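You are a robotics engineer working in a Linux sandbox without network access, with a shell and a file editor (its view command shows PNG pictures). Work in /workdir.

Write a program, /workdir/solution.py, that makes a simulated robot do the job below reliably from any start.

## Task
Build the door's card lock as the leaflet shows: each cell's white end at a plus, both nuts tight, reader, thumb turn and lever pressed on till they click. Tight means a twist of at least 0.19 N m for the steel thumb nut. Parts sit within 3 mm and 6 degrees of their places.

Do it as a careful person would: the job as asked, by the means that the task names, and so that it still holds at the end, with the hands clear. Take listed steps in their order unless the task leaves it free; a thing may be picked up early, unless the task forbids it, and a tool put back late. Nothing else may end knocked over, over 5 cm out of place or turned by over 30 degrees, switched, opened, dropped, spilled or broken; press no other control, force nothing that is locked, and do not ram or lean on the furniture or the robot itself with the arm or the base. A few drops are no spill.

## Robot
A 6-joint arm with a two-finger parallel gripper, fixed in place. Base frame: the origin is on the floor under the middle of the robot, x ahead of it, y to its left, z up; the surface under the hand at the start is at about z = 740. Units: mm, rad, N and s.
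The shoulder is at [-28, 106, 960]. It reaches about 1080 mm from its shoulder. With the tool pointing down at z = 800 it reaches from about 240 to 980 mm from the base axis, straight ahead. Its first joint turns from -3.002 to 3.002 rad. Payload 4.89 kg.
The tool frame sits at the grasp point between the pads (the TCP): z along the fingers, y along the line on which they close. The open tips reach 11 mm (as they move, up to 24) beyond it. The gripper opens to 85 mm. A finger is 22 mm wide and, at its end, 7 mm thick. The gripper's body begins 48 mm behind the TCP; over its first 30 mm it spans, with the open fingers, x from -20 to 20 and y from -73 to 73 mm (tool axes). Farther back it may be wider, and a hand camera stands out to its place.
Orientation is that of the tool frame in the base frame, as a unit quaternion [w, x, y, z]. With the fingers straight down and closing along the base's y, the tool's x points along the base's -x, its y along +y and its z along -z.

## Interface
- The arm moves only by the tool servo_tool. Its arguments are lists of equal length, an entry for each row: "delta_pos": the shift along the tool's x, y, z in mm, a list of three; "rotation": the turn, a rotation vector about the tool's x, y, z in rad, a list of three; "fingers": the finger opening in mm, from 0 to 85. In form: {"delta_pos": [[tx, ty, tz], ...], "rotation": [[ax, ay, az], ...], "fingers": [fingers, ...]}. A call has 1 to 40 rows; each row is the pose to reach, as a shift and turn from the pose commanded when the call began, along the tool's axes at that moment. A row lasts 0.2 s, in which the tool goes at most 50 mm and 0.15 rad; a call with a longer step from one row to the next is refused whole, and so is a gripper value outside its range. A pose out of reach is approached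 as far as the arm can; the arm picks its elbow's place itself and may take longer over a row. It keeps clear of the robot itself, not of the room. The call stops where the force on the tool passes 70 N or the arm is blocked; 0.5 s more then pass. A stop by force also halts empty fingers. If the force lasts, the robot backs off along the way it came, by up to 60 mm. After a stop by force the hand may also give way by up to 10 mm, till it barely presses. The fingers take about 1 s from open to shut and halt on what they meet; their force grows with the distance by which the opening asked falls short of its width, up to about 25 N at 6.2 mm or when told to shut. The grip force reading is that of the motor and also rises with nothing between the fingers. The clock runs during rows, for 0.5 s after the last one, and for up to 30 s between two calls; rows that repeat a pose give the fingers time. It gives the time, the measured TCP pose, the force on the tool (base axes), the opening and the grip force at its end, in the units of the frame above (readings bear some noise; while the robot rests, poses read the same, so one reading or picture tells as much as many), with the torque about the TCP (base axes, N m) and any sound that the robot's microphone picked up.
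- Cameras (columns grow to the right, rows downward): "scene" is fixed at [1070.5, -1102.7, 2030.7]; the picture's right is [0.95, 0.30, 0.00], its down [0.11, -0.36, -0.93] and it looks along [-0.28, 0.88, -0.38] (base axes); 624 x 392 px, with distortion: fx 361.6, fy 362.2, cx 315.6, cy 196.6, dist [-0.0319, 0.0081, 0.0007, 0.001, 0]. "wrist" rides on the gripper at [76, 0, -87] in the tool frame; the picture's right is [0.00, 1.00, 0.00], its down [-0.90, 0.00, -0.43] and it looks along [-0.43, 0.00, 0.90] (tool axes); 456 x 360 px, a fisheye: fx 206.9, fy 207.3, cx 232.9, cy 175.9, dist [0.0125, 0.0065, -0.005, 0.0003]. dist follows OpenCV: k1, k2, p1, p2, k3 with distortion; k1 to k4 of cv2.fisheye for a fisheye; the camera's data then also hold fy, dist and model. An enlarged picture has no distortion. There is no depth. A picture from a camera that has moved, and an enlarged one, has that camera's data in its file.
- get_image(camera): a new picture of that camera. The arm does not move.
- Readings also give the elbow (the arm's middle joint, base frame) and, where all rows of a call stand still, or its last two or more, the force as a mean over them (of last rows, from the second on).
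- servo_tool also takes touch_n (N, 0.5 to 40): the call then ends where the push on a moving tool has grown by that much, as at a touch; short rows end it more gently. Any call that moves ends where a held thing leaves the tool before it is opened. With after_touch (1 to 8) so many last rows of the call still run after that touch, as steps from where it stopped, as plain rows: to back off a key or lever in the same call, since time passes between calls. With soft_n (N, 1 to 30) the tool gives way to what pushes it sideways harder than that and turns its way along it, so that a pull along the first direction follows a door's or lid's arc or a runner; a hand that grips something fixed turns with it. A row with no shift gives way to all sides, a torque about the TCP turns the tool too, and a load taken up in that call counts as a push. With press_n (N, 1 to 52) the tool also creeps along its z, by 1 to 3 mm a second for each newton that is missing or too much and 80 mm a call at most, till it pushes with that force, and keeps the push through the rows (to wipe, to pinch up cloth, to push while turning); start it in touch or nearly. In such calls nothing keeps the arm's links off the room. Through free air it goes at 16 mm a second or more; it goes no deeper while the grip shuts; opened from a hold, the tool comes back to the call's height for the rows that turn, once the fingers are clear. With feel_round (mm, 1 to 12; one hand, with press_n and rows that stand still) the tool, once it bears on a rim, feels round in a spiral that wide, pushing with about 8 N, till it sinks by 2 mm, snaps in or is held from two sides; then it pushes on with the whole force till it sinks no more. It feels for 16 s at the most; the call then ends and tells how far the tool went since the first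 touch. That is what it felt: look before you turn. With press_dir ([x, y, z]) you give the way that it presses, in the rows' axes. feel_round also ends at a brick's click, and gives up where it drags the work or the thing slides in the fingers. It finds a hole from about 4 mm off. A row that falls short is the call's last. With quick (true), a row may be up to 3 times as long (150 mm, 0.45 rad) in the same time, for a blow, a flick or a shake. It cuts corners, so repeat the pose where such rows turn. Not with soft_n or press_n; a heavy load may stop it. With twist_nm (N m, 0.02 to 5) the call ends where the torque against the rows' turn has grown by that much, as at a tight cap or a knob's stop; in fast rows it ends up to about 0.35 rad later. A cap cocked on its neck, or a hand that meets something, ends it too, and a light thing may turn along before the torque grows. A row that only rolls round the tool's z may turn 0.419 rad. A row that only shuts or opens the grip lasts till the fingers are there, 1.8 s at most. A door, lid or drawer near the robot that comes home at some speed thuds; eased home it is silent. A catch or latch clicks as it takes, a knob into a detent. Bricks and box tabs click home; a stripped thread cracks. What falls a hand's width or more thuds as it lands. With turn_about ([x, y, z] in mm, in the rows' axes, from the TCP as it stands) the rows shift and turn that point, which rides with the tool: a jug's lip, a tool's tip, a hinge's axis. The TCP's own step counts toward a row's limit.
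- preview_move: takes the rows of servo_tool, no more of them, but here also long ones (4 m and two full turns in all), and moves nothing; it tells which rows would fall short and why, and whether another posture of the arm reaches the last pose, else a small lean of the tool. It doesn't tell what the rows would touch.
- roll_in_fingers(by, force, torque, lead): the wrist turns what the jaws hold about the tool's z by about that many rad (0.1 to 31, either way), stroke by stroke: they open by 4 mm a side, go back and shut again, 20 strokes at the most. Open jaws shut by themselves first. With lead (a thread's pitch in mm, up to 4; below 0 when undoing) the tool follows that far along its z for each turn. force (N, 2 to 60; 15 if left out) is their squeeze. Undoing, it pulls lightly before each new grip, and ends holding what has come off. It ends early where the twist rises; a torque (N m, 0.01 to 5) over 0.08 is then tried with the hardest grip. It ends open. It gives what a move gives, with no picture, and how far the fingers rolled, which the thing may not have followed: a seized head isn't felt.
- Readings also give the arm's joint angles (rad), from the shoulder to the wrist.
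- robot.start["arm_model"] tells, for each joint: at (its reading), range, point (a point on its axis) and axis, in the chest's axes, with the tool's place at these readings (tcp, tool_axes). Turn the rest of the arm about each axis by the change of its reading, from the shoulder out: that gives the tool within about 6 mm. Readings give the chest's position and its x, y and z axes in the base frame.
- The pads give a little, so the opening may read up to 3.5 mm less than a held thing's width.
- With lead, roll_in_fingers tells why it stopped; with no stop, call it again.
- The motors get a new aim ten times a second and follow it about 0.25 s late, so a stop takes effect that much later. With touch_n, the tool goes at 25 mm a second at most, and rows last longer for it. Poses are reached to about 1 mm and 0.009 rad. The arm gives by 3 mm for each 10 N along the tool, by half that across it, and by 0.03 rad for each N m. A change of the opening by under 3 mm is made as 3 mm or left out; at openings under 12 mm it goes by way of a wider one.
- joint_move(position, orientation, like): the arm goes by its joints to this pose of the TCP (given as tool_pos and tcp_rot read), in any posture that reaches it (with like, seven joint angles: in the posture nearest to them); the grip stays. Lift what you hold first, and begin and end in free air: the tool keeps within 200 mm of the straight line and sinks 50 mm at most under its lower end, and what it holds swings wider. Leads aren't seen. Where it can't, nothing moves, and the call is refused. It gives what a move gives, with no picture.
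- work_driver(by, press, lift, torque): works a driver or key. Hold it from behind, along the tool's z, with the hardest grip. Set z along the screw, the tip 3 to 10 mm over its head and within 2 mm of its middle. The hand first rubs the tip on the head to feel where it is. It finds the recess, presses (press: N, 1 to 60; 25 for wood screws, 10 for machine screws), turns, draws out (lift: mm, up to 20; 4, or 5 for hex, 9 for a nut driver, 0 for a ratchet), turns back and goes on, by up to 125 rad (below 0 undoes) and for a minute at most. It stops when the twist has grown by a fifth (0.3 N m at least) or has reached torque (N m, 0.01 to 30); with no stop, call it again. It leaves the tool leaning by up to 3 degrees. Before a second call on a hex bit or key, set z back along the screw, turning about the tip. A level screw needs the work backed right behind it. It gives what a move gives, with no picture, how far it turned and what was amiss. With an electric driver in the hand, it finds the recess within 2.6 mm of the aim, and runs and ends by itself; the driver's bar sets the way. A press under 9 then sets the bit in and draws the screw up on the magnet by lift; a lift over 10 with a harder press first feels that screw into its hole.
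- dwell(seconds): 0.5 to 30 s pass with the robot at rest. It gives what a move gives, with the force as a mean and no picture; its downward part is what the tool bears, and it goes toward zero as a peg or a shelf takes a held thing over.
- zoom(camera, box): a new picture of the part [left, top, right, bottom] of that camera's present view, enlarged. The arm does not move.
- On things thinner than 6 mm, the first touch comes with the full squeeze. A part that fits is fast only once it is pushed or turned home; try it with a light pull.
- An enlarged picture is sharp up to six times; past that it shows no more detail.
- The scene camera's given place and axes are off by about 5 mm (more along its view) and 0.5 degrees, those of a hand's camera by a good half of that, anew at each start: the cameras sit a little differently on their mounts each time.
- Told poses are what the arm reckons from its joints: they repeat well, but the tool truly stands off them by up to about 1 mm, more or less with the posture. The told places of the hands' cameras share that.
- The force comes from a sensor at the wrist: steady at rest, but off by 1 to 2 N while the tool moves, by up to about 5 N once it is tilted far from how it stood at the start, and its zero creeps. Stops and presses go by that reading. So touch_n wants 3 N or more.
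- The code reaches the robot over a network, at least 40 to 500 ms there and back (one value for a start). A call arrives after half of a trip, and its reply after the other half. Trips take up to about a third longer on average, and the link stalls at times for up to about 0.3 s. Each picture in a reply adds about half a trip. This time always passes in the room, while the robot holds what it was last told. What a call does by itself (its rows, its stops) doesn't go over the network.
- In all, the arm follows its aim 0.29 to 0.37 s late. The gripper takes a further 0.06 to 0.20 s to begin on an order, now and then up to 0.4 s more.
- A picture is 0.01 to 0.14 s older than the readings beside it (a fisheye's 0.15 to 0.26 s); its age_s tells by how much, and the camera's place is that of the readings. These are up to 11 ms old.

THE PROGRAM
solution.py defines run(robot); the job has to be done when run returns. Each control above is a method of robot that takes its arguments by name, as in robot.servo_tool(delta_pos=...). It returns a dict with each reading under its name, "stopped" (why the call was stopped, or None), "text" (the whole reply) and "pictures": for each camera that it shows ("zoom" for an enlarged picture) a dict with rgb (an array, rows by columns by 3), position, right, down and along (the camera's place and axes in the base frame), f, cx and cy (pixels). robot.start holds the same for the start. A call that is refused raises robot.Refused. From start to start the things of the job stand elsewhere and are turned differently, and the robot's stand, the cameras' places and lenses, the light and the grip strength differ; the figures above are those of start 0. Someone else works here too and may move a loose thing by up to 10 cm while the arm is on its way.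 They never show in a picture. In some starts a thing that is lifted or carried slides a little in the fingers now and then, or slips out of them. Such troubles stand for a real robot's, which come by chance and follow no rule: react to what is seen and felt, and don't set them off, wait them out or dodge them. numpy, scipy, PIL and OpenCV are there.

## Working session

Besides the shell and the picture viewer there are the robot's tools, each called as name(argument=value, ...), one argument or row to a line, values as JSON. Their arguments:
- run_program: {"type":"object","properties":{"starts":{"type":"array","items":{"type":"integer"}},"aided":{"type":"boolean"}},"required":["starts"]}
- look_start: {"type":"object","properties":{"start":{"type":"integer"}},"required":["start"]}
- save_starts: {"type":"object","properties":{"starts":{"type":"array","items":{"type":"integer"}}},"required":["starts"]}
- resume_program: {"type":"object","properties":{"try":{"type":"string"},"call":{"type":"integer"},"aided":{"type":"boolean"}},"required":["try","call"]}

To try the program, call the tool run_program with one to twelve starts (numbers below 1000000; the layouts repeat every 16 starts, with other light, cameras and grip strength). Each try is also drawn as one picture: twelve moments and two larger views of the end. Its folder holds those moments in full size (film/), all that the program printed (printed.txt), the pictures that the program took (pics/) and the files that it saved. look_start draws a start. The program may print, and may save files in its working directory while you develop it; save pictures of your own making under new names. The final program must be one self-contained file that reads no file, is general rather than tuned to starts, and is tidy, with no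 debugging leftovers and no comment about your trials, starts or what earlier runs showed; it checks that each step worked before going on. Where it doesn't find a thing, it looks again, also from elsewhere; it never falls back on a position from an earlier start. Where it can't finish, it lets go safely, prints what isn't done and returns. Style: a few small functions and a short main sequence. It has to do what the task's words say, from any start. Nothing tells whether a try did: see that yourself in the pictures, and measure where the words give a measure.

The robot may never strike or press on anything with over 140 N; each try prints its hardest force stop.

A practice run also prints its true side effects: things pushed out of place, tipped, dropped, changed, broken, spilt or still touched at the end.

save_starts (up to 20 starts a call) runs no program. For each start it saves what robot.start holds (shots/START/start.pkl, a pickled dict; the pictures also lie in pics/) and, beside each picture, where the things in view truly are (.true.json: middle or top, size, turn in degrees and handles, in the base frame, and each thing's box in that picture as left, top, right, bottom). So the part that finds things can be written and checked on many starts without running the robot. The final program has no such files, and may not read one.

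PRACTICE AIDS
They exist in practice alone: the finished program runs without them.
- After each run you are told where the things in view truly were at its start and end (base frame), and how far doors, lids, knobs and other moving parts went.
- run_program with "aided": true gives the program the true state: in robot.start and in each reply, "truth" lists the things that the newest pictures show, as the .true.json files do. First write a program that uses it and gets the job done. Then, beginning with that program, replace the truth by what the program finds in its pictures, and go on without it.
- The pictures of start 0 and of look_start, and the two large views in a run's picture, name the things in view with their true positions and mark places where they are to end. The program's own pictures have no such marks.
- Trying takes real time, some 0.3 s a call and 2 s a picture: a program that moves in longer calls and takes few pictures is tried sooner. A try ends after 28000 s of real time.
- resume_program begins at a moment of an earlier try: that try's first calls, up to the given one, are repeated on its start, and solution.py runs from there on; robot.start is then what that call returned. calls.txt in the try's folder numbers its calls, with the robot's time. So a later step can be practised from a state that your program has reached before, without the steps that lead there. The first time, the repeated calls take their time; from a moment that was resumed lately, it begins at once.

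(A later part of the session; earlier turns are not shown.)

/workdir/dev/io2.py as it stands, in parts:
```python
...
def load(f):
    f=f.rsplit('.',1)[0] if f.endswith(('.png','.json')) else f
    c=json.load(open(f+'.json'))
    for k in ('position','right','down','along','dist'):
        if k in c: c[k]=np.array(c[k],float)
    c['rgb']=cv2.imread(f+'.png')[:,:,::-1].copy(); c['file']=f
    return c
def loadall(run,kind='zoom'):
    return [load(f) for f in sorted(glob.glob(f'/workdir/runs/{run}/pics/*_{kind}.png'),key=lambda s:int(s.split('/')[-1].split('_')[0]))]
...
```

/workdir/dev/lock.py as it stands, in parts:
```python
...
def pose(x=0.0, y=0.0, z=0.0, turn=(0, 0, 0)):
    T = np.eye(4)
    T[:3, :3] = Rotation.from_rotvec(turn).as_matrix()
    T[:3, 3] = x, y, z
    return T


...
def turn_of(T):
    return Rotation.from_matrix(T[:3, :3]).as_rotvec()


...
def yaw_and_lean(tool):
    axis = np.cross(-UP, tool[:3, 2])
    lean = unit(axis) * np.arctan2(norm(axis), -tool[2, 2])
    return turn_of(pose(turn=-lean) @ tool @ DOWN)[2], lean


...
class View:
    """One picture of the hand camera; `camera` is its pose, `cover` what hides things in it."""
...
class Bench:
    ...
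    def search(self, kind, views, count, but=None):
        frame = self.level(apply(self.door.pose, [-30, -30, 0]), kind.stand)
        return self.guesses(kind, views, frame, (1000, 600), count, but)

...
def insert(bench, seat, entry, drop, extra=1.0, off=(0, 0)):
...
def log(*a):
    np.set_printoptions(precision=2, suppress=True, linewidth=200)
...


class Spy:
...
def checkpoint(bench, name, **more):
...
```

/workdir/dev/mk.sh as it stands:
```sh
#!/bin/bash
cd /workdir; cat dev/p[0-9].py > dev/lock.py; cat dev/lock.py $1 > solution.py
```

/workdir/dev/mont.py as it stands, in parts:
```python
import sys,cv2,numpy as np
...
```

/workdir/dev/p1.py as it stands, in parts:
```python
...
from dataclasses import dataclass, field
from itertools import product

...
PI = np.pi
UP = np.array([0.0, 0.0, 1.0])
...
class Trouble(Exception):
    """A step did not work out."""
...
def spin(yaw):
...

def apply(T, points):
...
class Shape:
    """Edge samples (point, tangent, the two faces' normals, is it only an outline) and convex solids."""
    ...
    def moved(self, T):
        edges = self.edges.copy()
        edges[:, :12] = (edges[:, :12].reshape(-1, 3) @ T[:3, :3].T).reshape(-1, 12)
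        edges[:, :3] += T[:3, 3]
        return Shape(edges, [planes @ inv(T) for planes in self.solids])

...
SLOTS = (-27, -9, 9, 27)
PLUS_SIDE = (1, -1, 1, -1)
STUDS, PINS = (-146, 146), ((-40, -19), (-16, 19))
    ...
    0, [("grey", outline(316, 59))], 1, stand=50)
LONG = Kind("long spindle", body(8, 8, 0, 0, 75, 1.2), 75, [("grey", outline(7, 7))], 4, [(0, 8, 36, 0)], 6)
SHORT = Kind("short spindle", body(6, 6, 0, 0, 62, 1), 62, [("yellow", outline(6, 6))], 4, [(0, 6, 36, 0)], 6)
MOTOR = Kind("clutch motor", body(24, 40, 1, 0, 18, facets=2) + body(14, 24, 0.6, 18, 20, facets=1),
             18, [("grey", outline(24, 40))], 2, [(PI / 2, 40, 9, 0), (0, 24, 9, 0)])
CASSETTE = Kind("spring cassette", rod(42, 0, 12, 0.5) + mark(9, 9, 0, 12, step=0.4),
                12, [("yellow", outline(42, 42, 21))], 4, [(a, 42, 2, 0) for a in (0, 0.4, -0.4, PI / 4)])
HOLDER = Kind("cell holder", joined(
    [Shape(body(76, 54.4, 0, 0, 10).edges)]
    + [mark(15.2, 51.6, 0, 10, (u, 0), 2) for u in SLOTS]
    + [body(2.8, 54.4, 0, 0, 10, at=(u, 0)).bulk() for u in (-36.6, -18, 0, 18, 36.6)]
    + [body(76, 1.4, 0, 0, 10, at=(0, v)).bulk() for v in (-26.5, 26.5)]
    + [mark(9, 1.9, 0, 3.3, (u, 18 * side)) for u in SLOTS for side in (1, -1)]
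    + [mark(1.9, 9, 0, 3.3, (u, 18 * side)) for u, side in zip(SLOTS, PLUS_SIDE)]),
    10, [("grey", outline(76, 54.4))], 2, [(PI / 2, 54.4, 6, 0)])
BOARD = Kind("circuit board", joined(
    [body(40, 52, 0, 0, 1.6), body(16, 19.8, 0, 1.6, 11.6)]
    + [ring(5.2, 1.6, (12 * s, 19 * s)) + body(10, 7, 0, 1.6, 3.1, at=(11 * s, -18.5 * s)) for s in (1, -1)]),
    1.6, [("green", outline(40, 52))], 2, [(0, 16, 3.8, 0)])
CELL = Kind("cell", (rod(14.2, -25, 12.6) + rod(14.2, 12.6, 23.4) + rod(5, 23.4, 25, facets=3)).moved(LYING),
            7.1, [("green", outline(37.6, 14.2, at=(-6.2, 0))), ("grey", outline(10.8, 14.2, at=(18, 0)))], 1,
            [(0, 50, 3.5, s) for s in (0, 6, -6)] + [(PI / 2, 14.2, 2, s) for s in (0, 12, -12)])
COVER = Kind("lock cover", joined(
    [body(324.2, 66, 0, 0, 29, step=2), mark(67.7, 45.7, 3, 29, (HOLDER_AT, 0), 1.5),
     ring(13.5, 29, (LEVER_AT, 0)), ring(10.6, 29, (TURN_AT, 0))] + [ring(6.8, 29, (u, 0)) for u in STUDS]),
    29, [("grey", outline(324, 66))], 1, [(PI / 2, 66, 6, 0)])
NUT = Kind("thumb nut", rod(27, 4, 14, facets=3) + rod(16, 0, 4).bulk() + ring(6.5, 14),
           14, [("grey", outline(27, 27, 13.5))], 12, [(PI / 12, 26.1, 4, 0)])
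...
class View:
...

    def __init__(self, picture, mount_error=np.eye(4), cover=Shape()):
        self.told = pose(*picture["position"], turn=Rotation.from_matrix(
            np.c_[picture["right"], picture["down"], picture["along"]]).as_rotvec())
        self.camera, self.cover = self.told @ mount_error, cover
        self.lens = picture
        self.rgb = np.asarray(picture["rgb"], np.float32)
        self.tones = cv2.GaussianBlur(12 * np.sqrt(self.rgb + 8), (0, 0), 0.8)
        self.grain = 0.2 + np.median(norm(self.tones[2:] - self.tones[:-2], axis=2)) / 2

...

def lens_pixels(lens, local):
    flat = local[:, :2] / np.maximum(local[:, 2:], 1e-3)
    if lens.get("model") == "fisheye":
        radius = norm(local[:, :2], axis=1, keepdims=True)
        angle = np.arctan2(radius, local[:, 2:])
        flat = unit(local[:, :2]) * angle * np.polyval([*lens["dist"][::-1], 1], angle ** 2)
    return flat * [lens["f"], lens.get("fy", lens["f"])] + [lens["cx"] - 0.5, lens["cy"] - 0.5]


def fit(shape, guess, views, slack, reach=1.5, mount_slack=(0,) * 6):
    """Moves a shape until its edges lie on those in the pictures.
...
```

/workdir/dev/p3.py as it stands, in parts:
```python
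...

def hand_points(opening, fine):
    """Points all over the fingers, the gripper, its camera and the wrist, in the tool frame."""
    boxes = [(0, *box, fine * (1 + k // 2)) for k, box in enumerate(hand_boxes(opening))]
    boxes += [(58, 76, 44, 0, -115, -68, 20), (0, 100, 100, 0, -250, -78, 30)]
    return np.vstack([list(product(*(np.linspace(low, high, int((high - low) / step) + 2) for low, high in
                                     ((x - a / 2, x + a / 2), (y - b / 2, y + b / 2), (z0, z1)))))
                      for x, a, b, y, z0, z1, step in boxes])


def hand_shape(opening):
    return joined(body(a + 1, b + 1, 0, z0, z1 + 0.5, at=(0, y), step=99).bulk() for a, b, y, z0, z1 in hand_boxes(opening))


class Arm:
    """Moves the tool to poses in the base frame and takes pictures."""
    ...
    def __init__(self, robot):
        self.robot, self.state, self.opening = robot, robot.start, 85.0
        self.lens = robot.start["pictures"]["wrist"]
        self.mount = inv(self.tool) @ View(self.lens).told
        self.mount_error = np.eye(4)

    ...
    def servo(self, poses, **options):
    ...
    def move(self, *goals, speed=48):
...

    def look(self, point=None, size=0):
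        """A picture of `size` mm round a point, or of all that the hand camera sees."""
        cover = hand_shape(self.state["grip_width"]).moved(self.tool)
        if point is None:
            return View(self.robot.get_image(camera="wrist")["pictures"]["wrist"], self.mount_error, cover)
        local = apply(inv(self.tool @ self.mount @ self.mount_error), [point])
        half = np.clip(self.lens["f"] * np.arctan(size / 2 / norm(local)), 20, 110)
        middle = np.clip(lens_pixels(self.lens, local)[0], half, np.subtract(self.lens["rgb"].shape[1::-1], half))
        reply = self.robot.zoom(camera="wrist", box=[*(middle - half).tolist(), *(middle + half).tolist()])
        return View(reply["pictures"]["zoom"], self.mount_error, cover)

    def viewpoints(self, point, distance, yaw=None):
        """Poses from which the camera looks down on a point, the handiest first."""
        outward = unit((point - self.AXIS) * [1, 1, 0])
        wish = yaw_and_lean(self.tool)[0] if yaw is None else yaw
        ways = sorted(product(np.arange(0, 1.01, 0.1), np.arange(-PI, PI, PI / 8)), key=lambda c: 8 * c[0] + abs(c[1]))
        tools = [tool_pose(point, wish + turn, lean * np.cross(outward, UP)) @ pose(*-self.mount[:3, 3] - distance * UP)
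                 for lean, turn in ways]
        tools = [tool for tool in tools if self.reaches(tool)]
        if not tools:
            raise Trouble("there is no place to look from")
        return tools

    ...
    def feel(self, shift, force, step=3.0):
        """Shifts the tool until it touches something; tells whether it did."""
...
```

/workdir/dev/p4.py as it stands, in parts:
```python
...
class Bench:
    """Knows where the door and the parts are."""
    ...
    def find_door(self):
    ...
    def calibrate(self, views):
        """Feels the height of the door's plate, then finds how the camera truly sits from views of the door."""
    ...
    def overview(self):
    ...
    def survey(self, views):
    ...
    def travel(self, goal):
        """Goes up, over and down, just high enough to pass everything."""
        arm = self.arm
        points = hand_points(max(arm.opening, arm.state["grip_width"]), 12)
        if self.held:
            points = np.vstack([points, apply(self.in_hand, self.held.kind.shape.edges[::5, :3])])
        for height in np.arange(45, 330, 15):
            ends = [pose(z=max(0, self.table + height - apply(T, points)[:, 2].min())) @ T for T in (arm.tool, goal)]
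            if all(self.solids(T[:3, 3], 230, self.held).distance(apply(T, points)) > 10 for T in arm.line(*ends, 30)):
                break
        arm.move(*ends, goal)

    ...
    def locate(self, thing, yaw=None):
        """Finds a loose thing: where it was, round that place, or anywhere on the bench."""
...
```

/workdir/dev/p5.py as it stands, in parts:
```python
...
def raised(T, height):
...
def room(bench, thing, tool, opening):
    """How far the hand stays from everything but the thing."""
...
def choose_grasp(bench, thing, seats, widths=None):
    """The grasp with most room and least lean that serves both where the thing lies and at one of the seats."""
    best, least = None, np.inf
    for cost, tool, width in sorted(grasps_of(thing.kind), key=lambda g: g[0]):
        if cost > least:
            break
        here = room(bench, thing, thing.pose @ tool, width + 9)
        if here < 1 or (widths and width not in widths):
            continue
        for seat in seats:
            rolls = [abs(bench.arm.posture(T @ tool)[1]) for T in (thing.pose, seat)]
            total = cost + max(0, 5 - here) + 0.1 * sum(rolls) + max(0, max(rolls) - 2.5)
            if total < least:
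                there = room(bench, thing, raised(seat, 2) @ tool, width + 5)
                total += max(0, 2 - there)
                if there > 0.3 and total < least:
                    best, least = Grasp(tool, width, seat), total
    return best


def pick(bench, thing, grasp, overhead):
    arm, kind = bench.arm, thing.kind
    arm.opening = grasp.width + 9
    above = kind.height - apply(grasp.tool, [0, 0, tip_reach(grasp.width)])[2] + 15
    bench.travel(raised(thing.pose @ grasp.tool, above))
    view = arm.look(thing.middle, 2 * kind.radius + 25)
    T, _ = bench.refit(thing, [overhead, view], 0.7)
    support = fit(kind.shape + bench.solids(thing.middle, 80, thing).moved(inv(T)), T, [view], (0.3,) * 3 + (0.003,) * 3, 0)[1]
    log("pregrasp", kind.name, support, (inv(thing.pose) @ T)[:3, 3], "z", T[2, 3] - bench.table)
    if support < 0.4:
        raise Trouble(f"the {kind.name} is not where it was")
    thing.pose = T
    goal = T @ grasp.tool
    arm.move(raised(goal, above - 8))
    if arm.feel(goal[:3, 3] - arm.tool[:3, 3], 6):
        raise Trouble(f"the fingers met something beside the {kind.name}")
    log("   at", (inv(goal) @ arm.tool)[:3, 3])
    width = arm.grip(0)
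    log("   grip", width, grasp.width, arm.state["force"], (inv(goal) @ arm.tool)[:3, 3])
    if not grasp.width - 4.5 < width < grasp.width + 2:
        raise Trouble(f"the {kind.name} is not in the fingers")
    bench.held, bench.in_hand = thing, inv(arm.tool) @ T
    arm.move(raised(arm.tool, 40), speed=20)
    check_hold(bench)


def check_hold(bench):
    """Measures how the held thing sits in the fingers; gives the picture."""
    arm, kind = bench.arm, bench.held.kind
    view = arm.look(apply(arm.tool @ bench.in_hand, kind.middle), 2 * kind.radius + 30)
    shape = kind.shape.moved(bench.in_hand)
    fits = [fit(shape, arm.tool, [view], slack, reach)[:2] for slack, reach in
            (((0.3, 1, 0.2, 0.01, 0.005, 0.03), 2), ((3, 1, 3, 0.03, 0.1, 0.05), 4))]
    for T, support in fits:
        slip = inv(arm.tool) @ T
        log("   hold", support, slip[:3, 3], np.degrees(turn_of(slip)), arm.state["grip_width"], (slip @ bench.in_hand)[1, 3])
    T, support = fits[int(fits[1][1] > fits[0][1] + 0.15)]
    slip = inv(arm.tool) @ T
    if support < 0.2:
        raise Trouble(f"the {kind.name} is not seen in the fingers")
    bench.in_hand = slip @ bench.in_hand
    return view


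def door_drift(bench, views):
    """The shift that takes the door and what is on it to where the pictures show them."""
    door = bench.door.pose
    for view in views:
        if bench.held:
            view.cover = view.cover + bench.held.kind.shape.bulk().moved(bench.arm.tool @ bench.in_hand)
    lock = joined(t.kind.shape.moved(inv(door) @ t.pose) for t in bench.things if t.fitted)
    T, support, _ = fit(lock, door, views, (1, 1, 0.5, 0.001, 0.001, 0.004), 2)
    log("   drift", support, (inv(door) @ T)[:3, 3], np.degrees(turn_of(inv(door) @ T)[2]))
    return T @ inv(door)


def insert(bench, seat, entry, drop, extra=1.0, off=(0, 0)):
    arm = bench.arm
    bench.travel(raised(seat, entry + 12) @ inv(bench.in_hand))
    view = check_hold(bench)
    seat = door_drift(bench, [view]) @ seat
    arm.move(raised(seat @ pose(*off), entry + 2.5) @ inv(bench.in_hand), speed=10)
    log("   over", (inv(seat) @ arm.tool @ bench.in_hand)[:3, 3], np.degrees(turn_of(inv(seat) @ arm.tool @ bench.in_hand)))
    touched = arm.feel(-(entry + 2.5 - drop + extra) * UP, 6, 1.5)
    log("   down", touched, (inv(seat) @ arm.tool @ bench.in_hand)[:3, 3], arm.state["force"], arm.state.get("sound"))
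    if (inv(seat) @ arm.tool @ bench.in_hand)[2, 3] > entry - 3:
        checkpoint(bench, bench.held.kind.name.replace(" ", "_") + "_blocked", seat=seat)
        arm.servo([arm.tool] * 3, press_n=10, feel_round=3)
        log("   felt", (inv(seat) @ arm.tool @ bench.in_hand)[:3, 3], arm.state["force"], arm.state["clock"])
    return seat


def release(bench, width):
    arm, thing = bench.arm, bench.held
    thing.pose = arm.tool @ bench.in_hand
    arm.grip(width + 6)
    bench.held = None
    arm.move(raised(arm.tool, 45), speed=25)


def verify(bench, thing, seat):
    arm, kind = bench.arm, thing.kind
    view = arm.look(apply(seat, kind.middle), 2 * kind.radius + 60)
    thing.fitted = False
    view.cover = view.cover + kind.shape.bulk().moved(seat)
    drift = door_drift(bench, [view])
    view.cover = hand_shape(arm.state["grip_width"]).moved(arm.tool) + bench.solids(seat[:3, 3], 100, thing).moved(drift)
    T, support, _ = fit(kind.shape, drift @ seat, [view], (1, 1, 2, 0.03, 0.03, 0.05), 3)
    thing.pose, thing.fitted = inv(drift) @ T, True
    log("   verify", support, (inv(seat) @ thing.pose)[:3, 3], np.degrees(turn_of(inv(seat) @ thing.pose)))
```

```bash
cd /workdir; grep -v -e survey -e inspect -e again -e "   at" runs/014_start7/log.txt; grep feel_round runs/014_start7/texts.txt
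```

```text
door 0 0.68 0.81 [713.69 -92.09 789.06]
calib 0.89 [714.22 -91.38 790.  ] [-0.   -0.   -1.57] [-1.34  1.4  -0.63] [0.8  3.18 3.64]
CHECKPOINT long_spindle call 38
pregrasp long spindle 0.92 [ 0.32 -0.08 -0.34] z 5.96
   grip 8.20 8 [1.1, 0.0, 0.3] [-0.64  0.56 -0.21]
   hold 0.88 [-0.18 -1.04 -0.06] [-0.54 -0.01 -0.31] 8.20 -0.97
   hold 0.87 [-0.28 -1.   -0.  ] [-0.56  0.04 -0.93] 8.20 -0.92
   hold 0.77 [-0.18 -0.14 -0.06] [-0.04 -0.01 -0.03] 8.20 -1.07
   hold 0.86 [-0.56 -0.19  3.82] [-0.05  3.56  0.77] 8.20 -1.08
   drift 0.92 [-0.06  0.03  0.02] 0.02
   over [ 2.17  1.07 34.96] [0.2  0.01 0.13]
   down True [3.01 0.26 1.96] [0.4, -0.1, 1.5] None
   drift 0.96 [ 0.16  0.17 -0.24] 0.03
   verify 0.92 [0.04 0.63 0.16] [ 0.56 -0.26 -0.17]
CHECKPOINT short_spindle call 54
pregrasp short spindle 0.93 [ 0.07 -0.14 -0.14] z 5.95
   grip 6.10 6 [0.9, 0.0, 0.5] [-0.1   0.09 -0.17]
   hold 0.88 [-0.11 -1.52  0.04] [-0.35 -0.37 -0.32] 6.10 -0.95
   hold 0.93 [-1.71 -1.39  2.08] [-0.31  1.86 -1.22] 6.10 -0.88
   hold 0.84 [ 0.25 -0.43  0.08] [0.07 0.03 0.17] 6.10 -1.46
   hold 0.85 [-0.99 -0.41 -0.29] [ 0.07  3.28 -0.03] 6.10 -1.43
   drift 0.87 [ 0.3   0.13 -0.25] 0.02
   over [ 1.11  1.37 34.59] [-0.23  0.1   0.09]
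   down True [ 2.05 -0.06  2.  ] [0.8, -0.4, 1.3] None
   drift 0.87 [ 0.17 -0.06 -0.25] 0.04
   verify 0.92 [ 0.06 -0.2   0.86] [-0.03 -0.69  0.19]
CHECKPOINT clutch_motor call 70
pregrasp clutch motor 0.85 [-0.    0.34 -0.03] z 0.15
   grip 40.10 40 [0.0, -0.2, 0.5] [-0.77  0.19  0.03]
   hold 0.69 [-0.06 -0.59  0.1 ] [-0.01  0.02  0.13] 40.10 -0.74
   hold 0.77 [-0.89 -0.47  1.64] [ 0.61 -1.09  0.57] 40.10 -0.97
   hold 0.64 [ 0.36 -0.52  0.1 ] [ 0.06 -0.07  0.29] 40.10 -1.29
   hold 0.75 [ 0.09 -0.49  0.81] [ 0.49 -1.01  0.42] 40.10 -1.50
   drift 0.87 [-0.1  -0.06 -0.08] -0.01
   over [0.87 1.   9.03] [ 0.1   0.13 -0.12]
   down True [0.23 0.74 0.23] [1.0, -0.7, 1.2] None
   drift 0.92 [-0.05 -0.11  0.13] -0.03
   verify 0.93 [ 0.33  0.4  -0.11] [-0.28  0.75  0.12]
CHECKPOINT spring_cassette call 86
pregrasp spring cassette 0.85 [0.06 0.08 0.59] z 0.21
   grip 42.20 42 [0.2, -0.3, -0.1] [-0.05  0.1  -0.05]
   hold 0.88 [ 0.07 -1.29  0.06] [ 0.11 -0.12  0.07] 42.20 -1.55
   hold 0.89 [-0.15 -1.25  0.57] [ 0.17 -0.68  0.15] 42.20 -1.53
   hold 0.84 [-0.57  0.21 -0.09] [-0.11 -0.12 -0.35] 42.20 -1.29
   hold 0.91 [-0.96  0.22  0.7 ] [-0.11 -0.87 -0.19] 42.20 -1.28
   drift 0.88 [ 0.03  0.1  -0.13] 0.02
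   over [ 1.89  0.72 45.45] [-0.18 -0.56 -0.26]
   down True [ 2.19  1.22 44.95] [0.0, 0.1, -0.7] None
CHECKPOINT spring_cassette_blocked call 99
   felt [-1.09  0.78 -1.45] [-2.9, 0.3, 0.4] 282.80
   drift 0.77 [ 0.18 -0.2  -0.07] 0.07
   verify 0.74 [-0.79  0.79  1.32] [-0.17 -0.4  -0.33]
CHECKPOINT cell_holder call 103
pregrasp cell holder 0.85 [0.07 0.11 0.65] z 0.93
   grip 54.40 54.40 [-0.1, -0.5, 0.2] [-0.29  0.26 -0.53]
   hold 0.69 [0.17 0.52 0.22] [-0.28  0.23 -0.4 ] 54.40 0.48
   hold 0.83 [-0.29  0.79  1.55] [-0.15 -0.63 -0.19] 54.40 0.69
   hold 0.36 [ 0.03 -0.03 -0.01] [ 0.08 -0.01  0.17] 54.40 0.40
   hold 0.50 [-0.92 -1.22  0.98] [ 0.79 -0.11  0.18] 54.40 -1.12
   drift 0.80 [-0.01 -0.01 -0.03] 0.00
   over [0.87 0.77 9.27] [-0.02 -0.02 -0.27]
   down True [0.74 1.05 4.47] [-0.5, -0.4, 0.2] None
CHECKPOINT cell_holder_blocked call 118
   felt [0.03 1.1  4.78] [1.0, -0.4, 0.8] 333.60
   drift 0.89 [ 0.12 -0.04  0.11] 0.01
   verify 0.50 [ 0.79 -0.8   0.38] [ 0.23 -1.8   0.47]
CHECKPOINT circuit_board call 122
pregrasp circuit board 0.84 [-0.02  0.05  0.1 ] z 0.11
   grip 16.00 16 [-0.4, -0.1, -0.1] [0.54 0.14 0.01]
   hold 0.70 [0.28 1.74 0.17] [-0.19  0.15 -0.64] 16.00 1.65
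   hold 0.72 [0.01 1.29 0.84] [-1.01 -0.16 -0.87] 16.00 1.61
   hold 0.36 [-0.24  0.94  0.  ] [-0.13 -0.07  0.16] 16.00 2.66
   hold 0.70 [-0.32 -2.12 -0.09] [1.35 0.08 0.5 ] 16.00 -1.14
   drift 0.62 [-0.03 -0.01 -0.08] -0.02
   over [ 1.83  1.26 10.57] [-0.02 -0.09 -0.15]
   down True [1.73 1.17 8.07] [-0.7, -0.2, 0.3] None
CHECKPOINT circuit_board_blocked call 136
   felt [-0.93 -0.49 -0.23] [-0.3, -0.8, 0.7] 380.40
   drift 0.64 [ 0.26  0.04 -0.13] 0.02
   verify 0.87 [-0.67 -0.53  0.19] [ 0.71 -0.31 -0.15]
CHECKPOINT end call 140
100 servo_tool [('press_n', 10), ('feel_round', 3)] [716.4, -145.8, 813.1] [-2.9, 0.3, 0.4] [-0.02, 0.0, 0.0] 42.2 the tool went since the first touch: [0.0, 2.0, -1.7] | stopped in row 3: it sank and bears again, or is held from two sides; the commanded pose is now the measured one
119 servo_tool [('press_n', 10), ('feel_round', 3)] [714.7, 0.1, 815.0] [1.0, -0.4, 0.8] [0.04, -0.01, -0.01] 54.4 the tool went since the first touch: [-0.5, 0.6, 0.2] | stopped in row 3: it sank and bears again, or is held from two sides; the commanded pose is now the measured one
137 servo_tool [('press_n', 10), ('feel_round', 3)] [713.1, -61.9, 821.4] [-0.3, -0.8, 0.7] [0.01, -0.06, 0.02] 16.0 the tool went since the first touch: [-1.9, 2.6, -7.9] | stopped in row 3: it sank and bears again, or is held from two sides; the commanded pose is now the measured one
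```

```bash
cd /workdir && cat > dev/t9.py <<'EOF'
import sys,re; sys.path.insert(0,'/workdir/dev')
from lock import *; from io2 import *
np.set_printoptions(precision=2,suppress=True,linewidth=200)
L=open('runs/014_start7/texts.txt').read().split('\n')
P=loadall('014_start7'); k=0; ims=[]
import pickle
d=pickle.load(open('runs/014_start7/cp_end.pkl','rb'))
for i,l in enumerate(L):
    if ' zoom ' in l:
        p=P[k]; k+=1
        m=re.search(r'\] \[(-?[\d.]+), (-?[\d.]+), (-?[\d.]+)\]',L[i-1])
        if m and i>100:
            T=View(p).told@inv(d['mount']); print(i+1,p['file'][-8:-5],T[:3,3]-np.array(m.groups(),float),np.degrees(yaw_and_lean(T)[0]).round(), p.get('age_s'))
print(P[-1].keys())
EOF
python dev/t9.py
```

```text
103 129 [ 0.13 -2.62 -0.16] -91.0 0.227
105 131 [ 0.18 -2.87 -0.13] -91.0 0.234
108 135 [-2.33  0.16  0.24] 75.0 0.237
113 140 [-2.2   0.26 -0.32] 76.0 0.208
116 144 [ 0.31 -2.64 -0.01] -90.0 0.214
122 151 [ 0.05 -2.42 -0.09] -90.0 0.236
124 153 [ 0.1  -2.41  0.08] -90.0 0.233
127 157 [-2.76 -0.31  0.26] 98.0 0.233
132 162 [-2.76 -0.72 -0.15] 98.0 0.235
134 164 [0.08 0.29 0.08] -1.0 0.237
140 171 [ 0.01 -0.12 -0.09] -0.0 0.231
dict_keys(['position', 'right', 'down', 'along', 'f', 'cx', 'cy', 'age_s', 'rgb', 'file'])
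```

```bash
cd /workdir && cat > dev/t9.py <<'EOF'
import sys,re; sys.path.insert(0,'/workdir/dev')
from lock import *; from io2 import *
import pickle,glob
np.set_printoptions(precision=2,suppress=True,linewidth=200)
L=open('runs/014_start7/texts.txt').read().split('\n')
P=loadall('014_start7'); k=0; A=[];B=[]; byc={}
for i,l in enumerate(L):
    if ' zoom ' in l:
        p=P[k]; k+=1; byc[i+1]=p
        m=re.search(r'\] \[(-?[\d.]+), (-?[\d.]+), (-?[\d.]+)\]',L[i-1])
        if m:
            T=View(p).told; A.append(np.c_[T[:3,:3],np.eye(3)]); B.append(T[:3,3]-np.array(m.groups(),float))
x=np.linalg.lstsq(np.vstack(A),np.concatenate(B),rcond=None)[0]; r=(np.vstack(A)@x-np.concatenate(B)).reshape(-1,3)
print(x,r.std(0),abs(r).max(0)); print(P[3]['right'],P[3]['position'])
for f in sorted(glob.glob('runs/014_start7/cp_*.pkl')):
    d=pickle.load(open(f,'rb'))
    if d['calls'] in byc:
        s=d['state']; tool=pose(*s["tool_pos"], Rotation.from_quat(np.roll(s["tcp_rot"], -1)).as_rotvec())
        M=inv(tool)@View(byc[d['calls']]).told; print(round(np.degrees(yaw_and_lean(tool)[0])),M[:3,3],1000*turn_of(M))
for s in range(0,16,2):
    st=pickle.load(open(f'shots/{s}/start.pkl','rb')); tool=pose(*st["tool_pos"], Rotation.from_quat(np.roll(st["tcp_rot"], -1)).as_rotvec())
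    M=inv(tool)@View(st['pictures']['wrist']).told; print(s,M[:3,3],1000*turn_of(M))
EOF
python dev/t9.py
```

```text
[   0.1   -31.8  -110.64   -1.17   -1.38    0.  ] [0.13 0.18 0.15] [0.32 0.36 0.33]
[-1.   -0.03  0.  ] [ 710.9  -93.7 1149.7]
-91 [ 74.93  -1.17 -85.99] [-348.88 -349.37 1541.26]
-90 [ 75.15  -1.38 -86.03] [-349.84 -348.82 1541.27]
0 [ 77.54  -1.41 -86.07] [-347.56 -349.43 1540.13]
0 [ 77.48  -1.37 -86.12] [-347.18 -349.89 1540.6 ]
0 [ 77.67  -1.12 -86.34] [-349.32 -347.83 1541.65]
0 [ 77.6   -1.76 -85.89] [-350.39 -348.07 1540.59]
-90 [ 74.85  -1.04 -86.09] [-349.36 -349.69 1542.68]
0 [ 76.2   -1.83 -86.  ] [-348.11 -347.96 1541.94]
2 [ 74.8   0.3 -86. ] [-349.48 -348.34 1543.27]
4 [ 78.03  -0.3  -86.06] [-347.34 -349.93 1543.93]
6 [ 75.1   -0.45 -86.2 ] [-350.94 -348.86 1542.65]
8 [ 78.1   0.  -86.2] [-349.64 -349.74 1543.36]
10 [ 74.3  -0.7 -86.4] [-348.67 -348.9  1542.94]
12 [ 76.8  -1.2 -86.2] [-348.17 -348.67 1542.67]
14 [ 74.9  -0.2 -86.4] [-348.34 -348.09 1541.31]
```

```bash
cd /workdir
python - <<'EOF'
s=open('dev/p1.py').read()
s=s.replace("from itertools import product","from functools import lru_cache\nfrom itertools import product")
s=s.replace('''        return Shape(edges, [planes @ inv(T) for planes in self.solids])''','''        back = inv(T)
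        return Shape(edges, [planes @ back for planes in self.solids])''')
s=s.replace('''    def __init__(self, picture, mount_error=np.eye(4), cover=Shape()):
        self.told = pose(*picture["position"], turn=Rotation.from_matrix(
            np.c_[picture["right"], picture["down"], picture["along"]]).as_rotvec())
        self.camera, self.cover = self.told @ mount_error, cover
        self.lens = picture
''','''    def __init__(self, picture, tool, camera, cover):
        self.lens, self.tool, self.camera, self.cover = picture, tool, camera, cover
''')
s=s.replace('''def lens_pixels(''','''def told_camera(picture):
    axes = np.c_[picture["right"], picture["down"], picture["along"]]
    return pose(*picture["position"], Rotation.from_matrix(axes).as_rotvec())


def lens_pixels(''')
s=s.replace("(PI / 2, 54.4, 6, 0)","(PI / 2, 54.4, 4.5, 0)").replace("[(0, 50, 3.5, s) for s in (0, 6, -6)]","[(0, 50, 5.3, s) for s in (0, 3, -3, 6.5, -6.5)]")
s=s.replace("[(0, 8, 36, 0)]","[(0, 8, 34, 0)]").replace("[(0, 6, 36, 0)]","[(0, 6, 34, 0)]")
open('dev/p1.py','w').write(s)

s=open('dev/p3.py').read()
s=s.replace("def hand_points(","@lru_cache\ndef hand_points(").replace("def hand_shape(","@lru_cache\ndef hand_shape(")
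s=s.replace('''        self.mount = inv(self.tool) @ View(self.lens).told
''','''        self.mount = inv(self.tool) @ told_camera(self.lens)
''')
a=s.index("    def look("); b=s.index("    def viewpoints(")
s=s[:a]+'''    def look(self, point=None, size=0):
        """A picture of `size` mm round a point, or of all that the hand camera sees."""
        mount = self.mount @ self.mount_error
        if point is None:
            picture = self.robot.get_image(camera="wrist")["pictures"]["wrist"]
        else:
            local = apply(inv(self.tool @ mount), [point])
            half = np.clip(self.lens["f"] * np.arctan(size / 2 / norm(local)), 20, 110)
            middle = np.clip(lens_pixels(self.lens, local)[0], half, np.subtract(self.lens["rgb"].shape[1::-1], half))
            picture = self.robot.zoom(camera="wrist", box=[*(middle - half).tolist(), *(middle + half).tolist()])["pictures"]["zoom"]
        tool = pose(*self.state["tool_pos"], turn_of(told_camera(picture) @ inv(self.mount)))
        return View(picture, tool, tool @ mount, hand_shape(round(self.state["grip_width"])).moved(tool))

'''+s[b:]
s=s.replace("(58, 76, 44, 0, -115, -68, 20)","(60, 80, 56, 0, -125, -66, 20)")
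open('dev/p3.py','w').write(s)

s=open('dev/p4.py').read()
s=s.replace('''hand_points(max(arm.opening, arm.state["grip_width"]), 12)''','''hand_points(round(max(arm.opening, arm.state["grip_width"])), 12)''')
open('dev/p4.py','w').write(s)

s=open('dev/p5.py').read()
s=s.replace("fit(shape, arm.tool, [view], slack, reach)","fit(shape, view.tool, [view], slack, reach)").replace("slip = inv(arm.tool) @ T","slip = inv(view.tool) @ T")
s=s.replace("bench.in_hand = thing, inv(arm.tool) @ T\n","bench.in_hand = thing, inv(arm.tool) @ T\n    bench.in_hand[1, 3] = inv(grasp.tool)[1, 3]\n")
s=s.replace(".moved(bench.arm.tool @ bench.in_hand)",".moved(view.tool @ bench.in_hand)")
s=s.replace('''hand_shape(arm.state["grip_width"]).moved(arm.tool)''','''hand_shape(round(arm.state["grip_width"])).moved(view.tool)''')
s=s.replace("room(bench, thing, raised(seat, 2) @ tool","room(bench, thing, raised(seat, 3.5) @ tool")
a=s.index("def insert("); b=s.index("def release(")
s=s[:a]+'''def insert(bench, seat, entry, rest):
    """Lowers the held thing until it is at most `rest` over its seat; it meets its place `entry` over it."""
    arm = bench.arm

    def gap():
        miss = inv(goal) @ arm.tool @ bench.in_hand
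        log("   gap", miss[:3, 3], np.degrees(turn_of(miss)), arm.state["force"], arm.state["clock"])
        return miss[2, 3]

    bench.travel(raised(seat, entry + 10) @ inv(bench.in_hand))
    view = check_hold(bench)
    goal = door_drift(bench, [view]) @ seat
    arm.move(raised(goal, entry + 3) @ inv(bench.in_hand), speed=10)
    for _ in range(3):
        arm.feel(-(gap() + 1) * UP, 6, 1.5)
        if gap() < rest:
            return
        log("   feel round")
        arm.servo([arm.tool] * 3, press_n=10, feel_round=3, press_dir=(-arm.tool[2, :3]).tolist())
        if gap() < rest:
            return
    raise Trouble(f"the {bench.held.kind.name} does not go into its place")


'''+s[b:]
open('dev/p5.py','w').write(s)
EOF
cat > dev/e3.py <<'EOF'


def steps():
    yield LONG, pose(56, 0, -30), 30, 3
    yield SHORT, pose(106, 0, -30), 30, 3
    yield MOTOR, pose(12, 0, -7), 7, 2
    yield CASSETTE, pose(56, 0, 0), 45, 2
    yield HOLDER, pose(-92, 0, -3), 3, 1.3
    yield BOARD, pose(-28, 0, 3.2), 8, 2
    for u, side in zip(SLOTS, PLUS_SIDE):
        yield CELL, pose(-92 + u, 0, 0) @ spin(side * PI / 2), 7, 3
    yield COVER, pose(0, 0, -10), 29, 2
    for u in STUDS:
        yield NUT, pose(u, 0, 19), 13, 20


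def do_step(bench, n, kind, at, entry, rest):
    door = bench.door.pose
    checkpoint(bench, f"{n}")
    thing = [t for t in bench.things if t.kind is kind and not t.fitted][0]
    seats = [door @ at @ spin(2 * PI * k / kind.symmetry) for k in range(kind.symmetry)]
    view = bench.locate(thing)
    grasp = choose_grasp(bench, thing, seats, [50] if kind is CELL else None)
    log("grasp", (inv(grasp.tool))[:3, 3], np.degrees(yaw_and_lean(thing.pose @ grasp.tool)[0]), np.degrees(yaw_and_lean(grasp.seat @ grasp.tool)[0]))
    pick(bench, thing, grasp, view)
    insert(bench, grasp.seat, entry, rest)
    return thing, grasp


def run(robot):
    import time
    arm = Arm(Spy(robot))
    bench = Bench(arm)
    bench.calibrate(bench.find_door())
    bench.survey(bench.overview())
    try:
        for n, step in enumerate(steps()):
            log("cpu", time.process_time(), time.time() % 10000)
            thing, grasp = do_step(bench, n, *step)
            if thing.kind is NUT:
                checkpoint(bench, "nut")
                return
            release(bench, grasp.width)
            verify(bench, thing, grasp.seat)
    except Trouble as t:
        log("TROUBLE", t)
    checkpoint(bench, "end")
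EOF
dev/mk.sh dev/e3.py; python -c "import sys; sys.path.insert(0,'dev'); import lock"
```

```text
(no output)
```

run_program(
  starts=[7],
)

```text
start 7: the program ran to its end; ended at 513 s after 194 calls; force stops 0; side effects: none; picture: runs/015_start7/film.png
truly, at the start (base frame, mm): long spindle middle [694.0, -336.0, 783.0], turned -81.0 degrees; short spindle middle [701.0, -379.0, 777.0], turned -81.0 degrees; spring cassette middle [530.0, -405.0, 746.0], turned 114.0 degrees; clutch motor middle [533.0, -283.0, 750.0], turned 72.0 degrees; circuit board middle [508.0, 255.0, 746.0], turned -172.0 degrees; cell holder middle [503.0, 151.0, 745.0], turned 75.0 degrees; green cell middle [651.0, 199.0, 747.0], turned -55.0 degrees; green cell middle [809.0, 199.0, 747.0], turned 26.0 degrees; green cell middle [714.0, 93.0, 747.0], turned -180.0 degrees; green cell middle [793.0, 77.0, 747.0], turned 131.0 degrees; lock cover middle [495.0, -71.0, 754.0], turned -88.0 degrees; nylon bush middle [584.0, 145.0, 744.0], turned -75.0 degrees; steel thumb nut middle [628.0, 72.0, 747.0], turned 137.0 degrees; steel thumb nut middle [600.0, -125.0, 747.0], turned -66.0 degrees; card reader middle [448.0, -413.0, 747.0], turned -87.0 degrees; thumb turn middle [611.0, -253.0, 754.0], turned 83.0 degrees
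truly, at the end (base frame, mm): spring cassette middle [715.0, -146.0, 796.0], turned 90.0 degrees; clutch motor middle [715.0, -102.0, 793.0], turned 91.0 degrees; circuit board middle [716.0, -61.0, 799.0], turned 90.0 degrees; cell holder middle [715.0, 3.0, 788.0], turned -90.0 degrees; green cell middle [715.0, 30.0, 793.0], turned 0.0 degrees; green cell middle [714.0, -7.0, 793.0], turned 0.0 degrees; green cell middle [716.0, 12.0, 797.0], turned -178.0 degrees; lock cover middle [495.0, -71.0, 754.0], turned -88.0 degrees; nylon bush middle [584.0, 145.0, 744.0], turned -75.0 degrees; steel thumb nut middle [628.0, 72.0, 747.0], turned 137.0 degrees; steel thumb nut middle [600.0, -125.0, 747.0], turned -66.0 degrees; card reader middle [448.0, -413.0, 747.0], turned -87.0 degrees; thumb turn middle [611.0, -253.0, 754.0], turned 83.0 degrees; lever handle middle [657.0, -432.0, 791.0], turned -81.0 degrees; cell rest middle [724.0, 205.0, 744.0], turned -82.0 degrees; leaflet middle [924.0, -90.0, 873.0], turned -90.0 degrees
```

```bash
cd /workdir; grep -e calib -e cpu runs/015_start7/log.txt | tr '\n' ';'; echo; grep -e "survey cell " runs/015_start7/log.txt;  sed -n '/CHECKPOINT 4 /,$p' runs/015_start7/log.txt | grep -v -e "   at" -e cpu; grep -i -e sound -e click runs/015_start7/texts.txt
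```

```text
calib 0.89 [715.39 -89.99 789.9 ] [-0.   -0.   -1.57] [ 0.24  2.42 -0.03] [1.04 2.53 3.24];cpu 48.16 8035.67;cpu 49.29 8066.35;cpu 50.58 8097.21;cpu 51.93 8128.41;cpu 54.33 8164.50;cpu 57.49 8212.48;cpu 59.81 8240.25;cpu 62.64 8266.44;cpu 66.27 8296.18;cpu 70.16 8344.06;
survey cell holder 1.40 0.85 [-240.74 -211.76  -50.11]
survey cell 1.65 0.91 [-288.3   -63.57  -51.83]
survey cell 1.63 0.90 [-167.05   77.55  -51.9 ]
survey cell 1.42 0.74 [-287.53   94.96  -50.3 ]
survey cell 1.32 0.68 [-183.06   -1.04  -51.04]
survey cell rest 1.60 0.86 [-295.54    8.02  -50.2 ]
CHECKPOINT 4 call 103
inspect cell holder 0.97 [0.41 0.09 0.65]
grasp [ 0.    0.   25.04] 75.27 -90.02
pregrasp cell holder 0.88 [ 0.    0.02 -0.52] z -0.05
   grip 54.40 54.40 [-0.3, -0.2, -0.2] [ 0.31 -0.43  0.39]
   hold 0.85 [ 0.12 -0.04  0.  ] [-0.06 -0.04  0.21] 54.40 -0.01
   hold 0.86 [ 0.15 -0.06  0.01] [-0.12 -0.11  0.21] 54.40 -0.01
   hold 0.80 [-0.02  0.08 -0.06] [ 0.19 -0.05 -0.03] 54.40 -0.02
   hold 0.81 [ 0.04  0.13 -0.21] [0.35 0.01 0.02] 54.40 -0.03
   drift 0.81 [ 0.3  -0.02 -0.03] 0.03
   gap [-0.78 -0.12  5.37] [-0.15  0.27  0.15] [-0.4, -0.3, -0.4] 321.50
   gap [-0.55  0.28  1.77] [-0.15  0.43  0.15] [-1.4, -1.0, 4.1] 323.80
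   feel round
   gap [ 0.76 -0.32 -0.83] [ 0.1   0.19 -0.82] [0.8, 0.0, 0.2] 330.60
   drift 0.91 [ 0.04 -0.09  0.04] 0.00
   verify 0.91 [-0.27 -0.03 -3.26] [ 0.79  0.54 -0.18]
CHECKPOINT 5 call 122
inspect circuit board 0.96 [0.27 0.25 0.53]
grasp [ 0.  -0.  28.4] 98.40 -0.02
pregrasp circuit board 0.87 [-0.02  0.07 -0.01] z -0.04
   grip 16.00 16 [-0.6, -0.3, 0.3] [ 0.47 -0.21  0.86]
   hold 0.80 [-0.05  0.24  0.09] [-0.05  0.05 -0.12] 16.00 0.27
   hold 0.82 [-0.26  0.01  0.43] [-0.51  0.02 -0.12] 16.00 0.25
   hold 0.78 [ 0.04 -0.19  0.04] [0.09 0.16 0.52] 16.00 0.04
   hold 0.78 [-0.02 -0.09 -0.  ] [0.32 0.35 0.55] 16.00 0.03
   drift 0.71 [-0.14 -0.13  0.12] -0.03
   gap [-0.44  0.63 11.21] [-0.12  0.35 -0.22] [-0.5, -0.2, -0.3] 369.10
   gap [-0.25  0.39 -0.39] [-0.    0.35 -0.22] [-0.9, -0.1, 1.5] 372.20
   drift 0.78 [ 0.27 -0.21 -0.07] 0.01
   verify 0.86 [-0.4   0.32 -0.01] [-0.13 -0.01 -0.15]
CHECKPOINT 6 call 139
inspect cell 0.71 [-0.39 -0.02  2.18]
   again 0.72 [-0.41 -0.02  2.16]
grasp [ 0.   -0.   26.63] 33.95 89.98
pregrasp cell 0.72 [ 0.01  0.01 -0.44] z -0.20
   grip 50.30 50 [-0.6, 0.1, 2.3] [ 0.31  0.2  -0.48]
   hold 0.64 [ 0.   -0.29  0.07] [-0.22  0.01  0.41] 50.30 -0.18
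   hold 0.84 [-1.15 -0.7   2.54] [-0.74 -1.21  0.09] 50.30 -0.35
   hold 0.83 [ 0.04  0.04 -0.09] [ 0.14  0.01 -0.49] 50.30 -0.36
   hold 0.90 [ 0.55  0.07 -1.37] [-0.33  0.82 -0.82] 50.30 -0.09
   drift 0.77 [ 0.04  0.04 -0.15] 0.03
   gap [ 0.46  0.07 10.02] [-0.04 -0.21  0.23] [-0.5, 0.2, -0.3] 405.10
   gap [ 0.26  0.57 -0.98] [-0.04 -0.21  0.23] [-0.5, -0.2, -0.2] 408.00
   drift 0.88 [ 0.17 -0.08  0.13] -0.01
   verify 0.74 [-0.53  0.57 -3.39] [-0.18 -0.15  0.97]
CHECKPOINT 7 call 155
inspect cell 0.71 [-0.04 -0.66  2.23]
   again 0.69 [-0.15 -0.66  2.08]
grasp [ 0.    0.   26.63] 41.01 89.98
pregrasp cell 0.64 [-0.02  0.1  -0.89] z -0.61
   grip 50.30 50 [-0.8, -0.6, 0.1] [-0.47 -0.24 -0.39]
   hold 0.88 [-0.25  0.26  0.02] [ 0.22 -0.07  0.2 ] 50.30 0.16
   hold 0.87 [-0.96  0.39  1.45] [-0.21 -1.16 -0.14] 50.30 0.49
   hold 0.92 [-0.06  0.05 -0.01] [ 0.21 -0.02  0.36] 50.30 0.12
   hold 0.91 [ 0.1   0.2  -0.23] [ 0.86 -0.08  0.78] 50.30 -0.04
   drift 0.75 [ 0.09 -0.16 -0.12] -0.01
   gap [ 0.13 -0.42 10.43] [-0.25  0.1   0.32] [-0.6, -0.5, -0.1] 439.40
   gap [-0.86  0.01  2.72] [-0.17  0.51  0.32] [-0.8, -0.2, 0.4] 442.10
   drift 0.81 [ 0.11 -0.02  0.04] -0.02
   verify 0.81 [-0.96  0.06  0.78] [-0.1   2.08  4.23]
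CHECKPOINT 8 call 171
inspect cell 0.40 [-0.81  0.28 -1.17]
   again 0.73 [0.03 2.45 0.8 ]
grasp [ 0.    0.   26.63] -64.25 -90.02
pregrasp cell 0.74 [ 0.18 -0.41 -0.87] z -0.46
   grip 50.30 50 [-0.6, -0.4, 0.1] [ 0.08 -0.03 -0.14]
   hold 0.93 [-0.17  0.33  0.06] [ 0.27 -0.05 -0.17] 50.30 0.20
   hold 0.97 [-1.01  0.54  0.16] [1.02 2.23 0.4 ] 50.30 0.07
   hold 0.96 [-0.05  0.09  0.05] [ 0.21 -0.01  0.29] 50.30 0.19
   hold 0.89 [-0.27  0.2   0.4 ] [ 0.4  -0.08  0.4 ] 50.30 0.22
   drift 0.75 [-0.05 -0.01 -0.12] 0.04
   gap [0.85 0.03 9.28] [ 0.24 -0.04  0.28] [-0.7, 0.2, -0.2] 479.30
   gap [0.9  0.04 3.28] [ 0.24 -0.37  0.28] [-0.9, 0.0, 0.5] 481.80
   feel round
   gap [-0.28  1.03 -1.52] [-0.41  0.44 -0.05] [-1.1, -1.6, 0.3] 492.10
   drift 0.77 [-0.3   0.12  0.  ] 0.02
   verify 0.88 [-0.53  0.56 -2.93] [-0.19 -0.39  0.  ]
CHECKPOINT 9 call 189
inspect cell 0.84 [0.06 0.45 2.62]
grasp [ 6.5   0.   26.63] 89.97 89.98
pregrasp cell 0.00 [ 0.03 -0.01  0.34] z 1.86
TROUBLE the cell is not where it was
CHECKPOINT end call 194
```

```bash
cd /workdir
python - <<'EOF'
import json,glob
seen={}
for f in glob.glob('shots/*/pics/*.true.json'):
    for t in json.load(open(f))['things']: seen[t['name']]=t['size']
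print({k:v for k,v in seen.items() if 'button' not in k and 'bottle' not in k and 'tab' not in k})
EOF
ls runs/015_start7/pics/*zoom.png | tail -16 | tr '\n' ' ' | sed 's/runs.015_start7.pics.//g'; python dev/mont.py pics/m.png 1 4 1 $(ls runs/015_start7/pics/*zoom.png | tail -12 | sed -n '1p;2p;3p;4p;5p;10p;11p;12p')
```

```text
{'spring cassette': [42.0, 42.0, 12.0], 'clutch motor': [24.0, 40.0, 20.0], 'circuit board': [40.0, 52.0, 12.0], 'cell holder': [76.0, 54.0, 10.0], 'green cell': [50.0, 14.0, 14.0], 'lock cover': [324.0, 66.0, 29.0], 'nylon bush': [32.0, 32.0, 8.0], 'steel thumb nut': [27.0, 27.0, 14.0], 'card reader': [78.0, 56.0, 14.0], 'thumb turn': [24.0, 32.0, 28.0], 'lever handle': [24.0, 126.0, 43.0], 'long spindle': [8.0, 8.0, 75.0], 'short spindle': [6.0, 6.0, 62.0], 'spindle block': [124.0, 142.0, 55.0]}
175_zoom.png 181_zoom.png 183_zoom.png 188_zoom.png 190_zoom.png 193_zoom.png 198_zoom.png 200_zoom.png 206_zoom.png 208_zoom.png 211_zoom.png 217_zoom.png 219_zoom.png 226_zoom.png 228_zoom.png 231_zoom.png 
```

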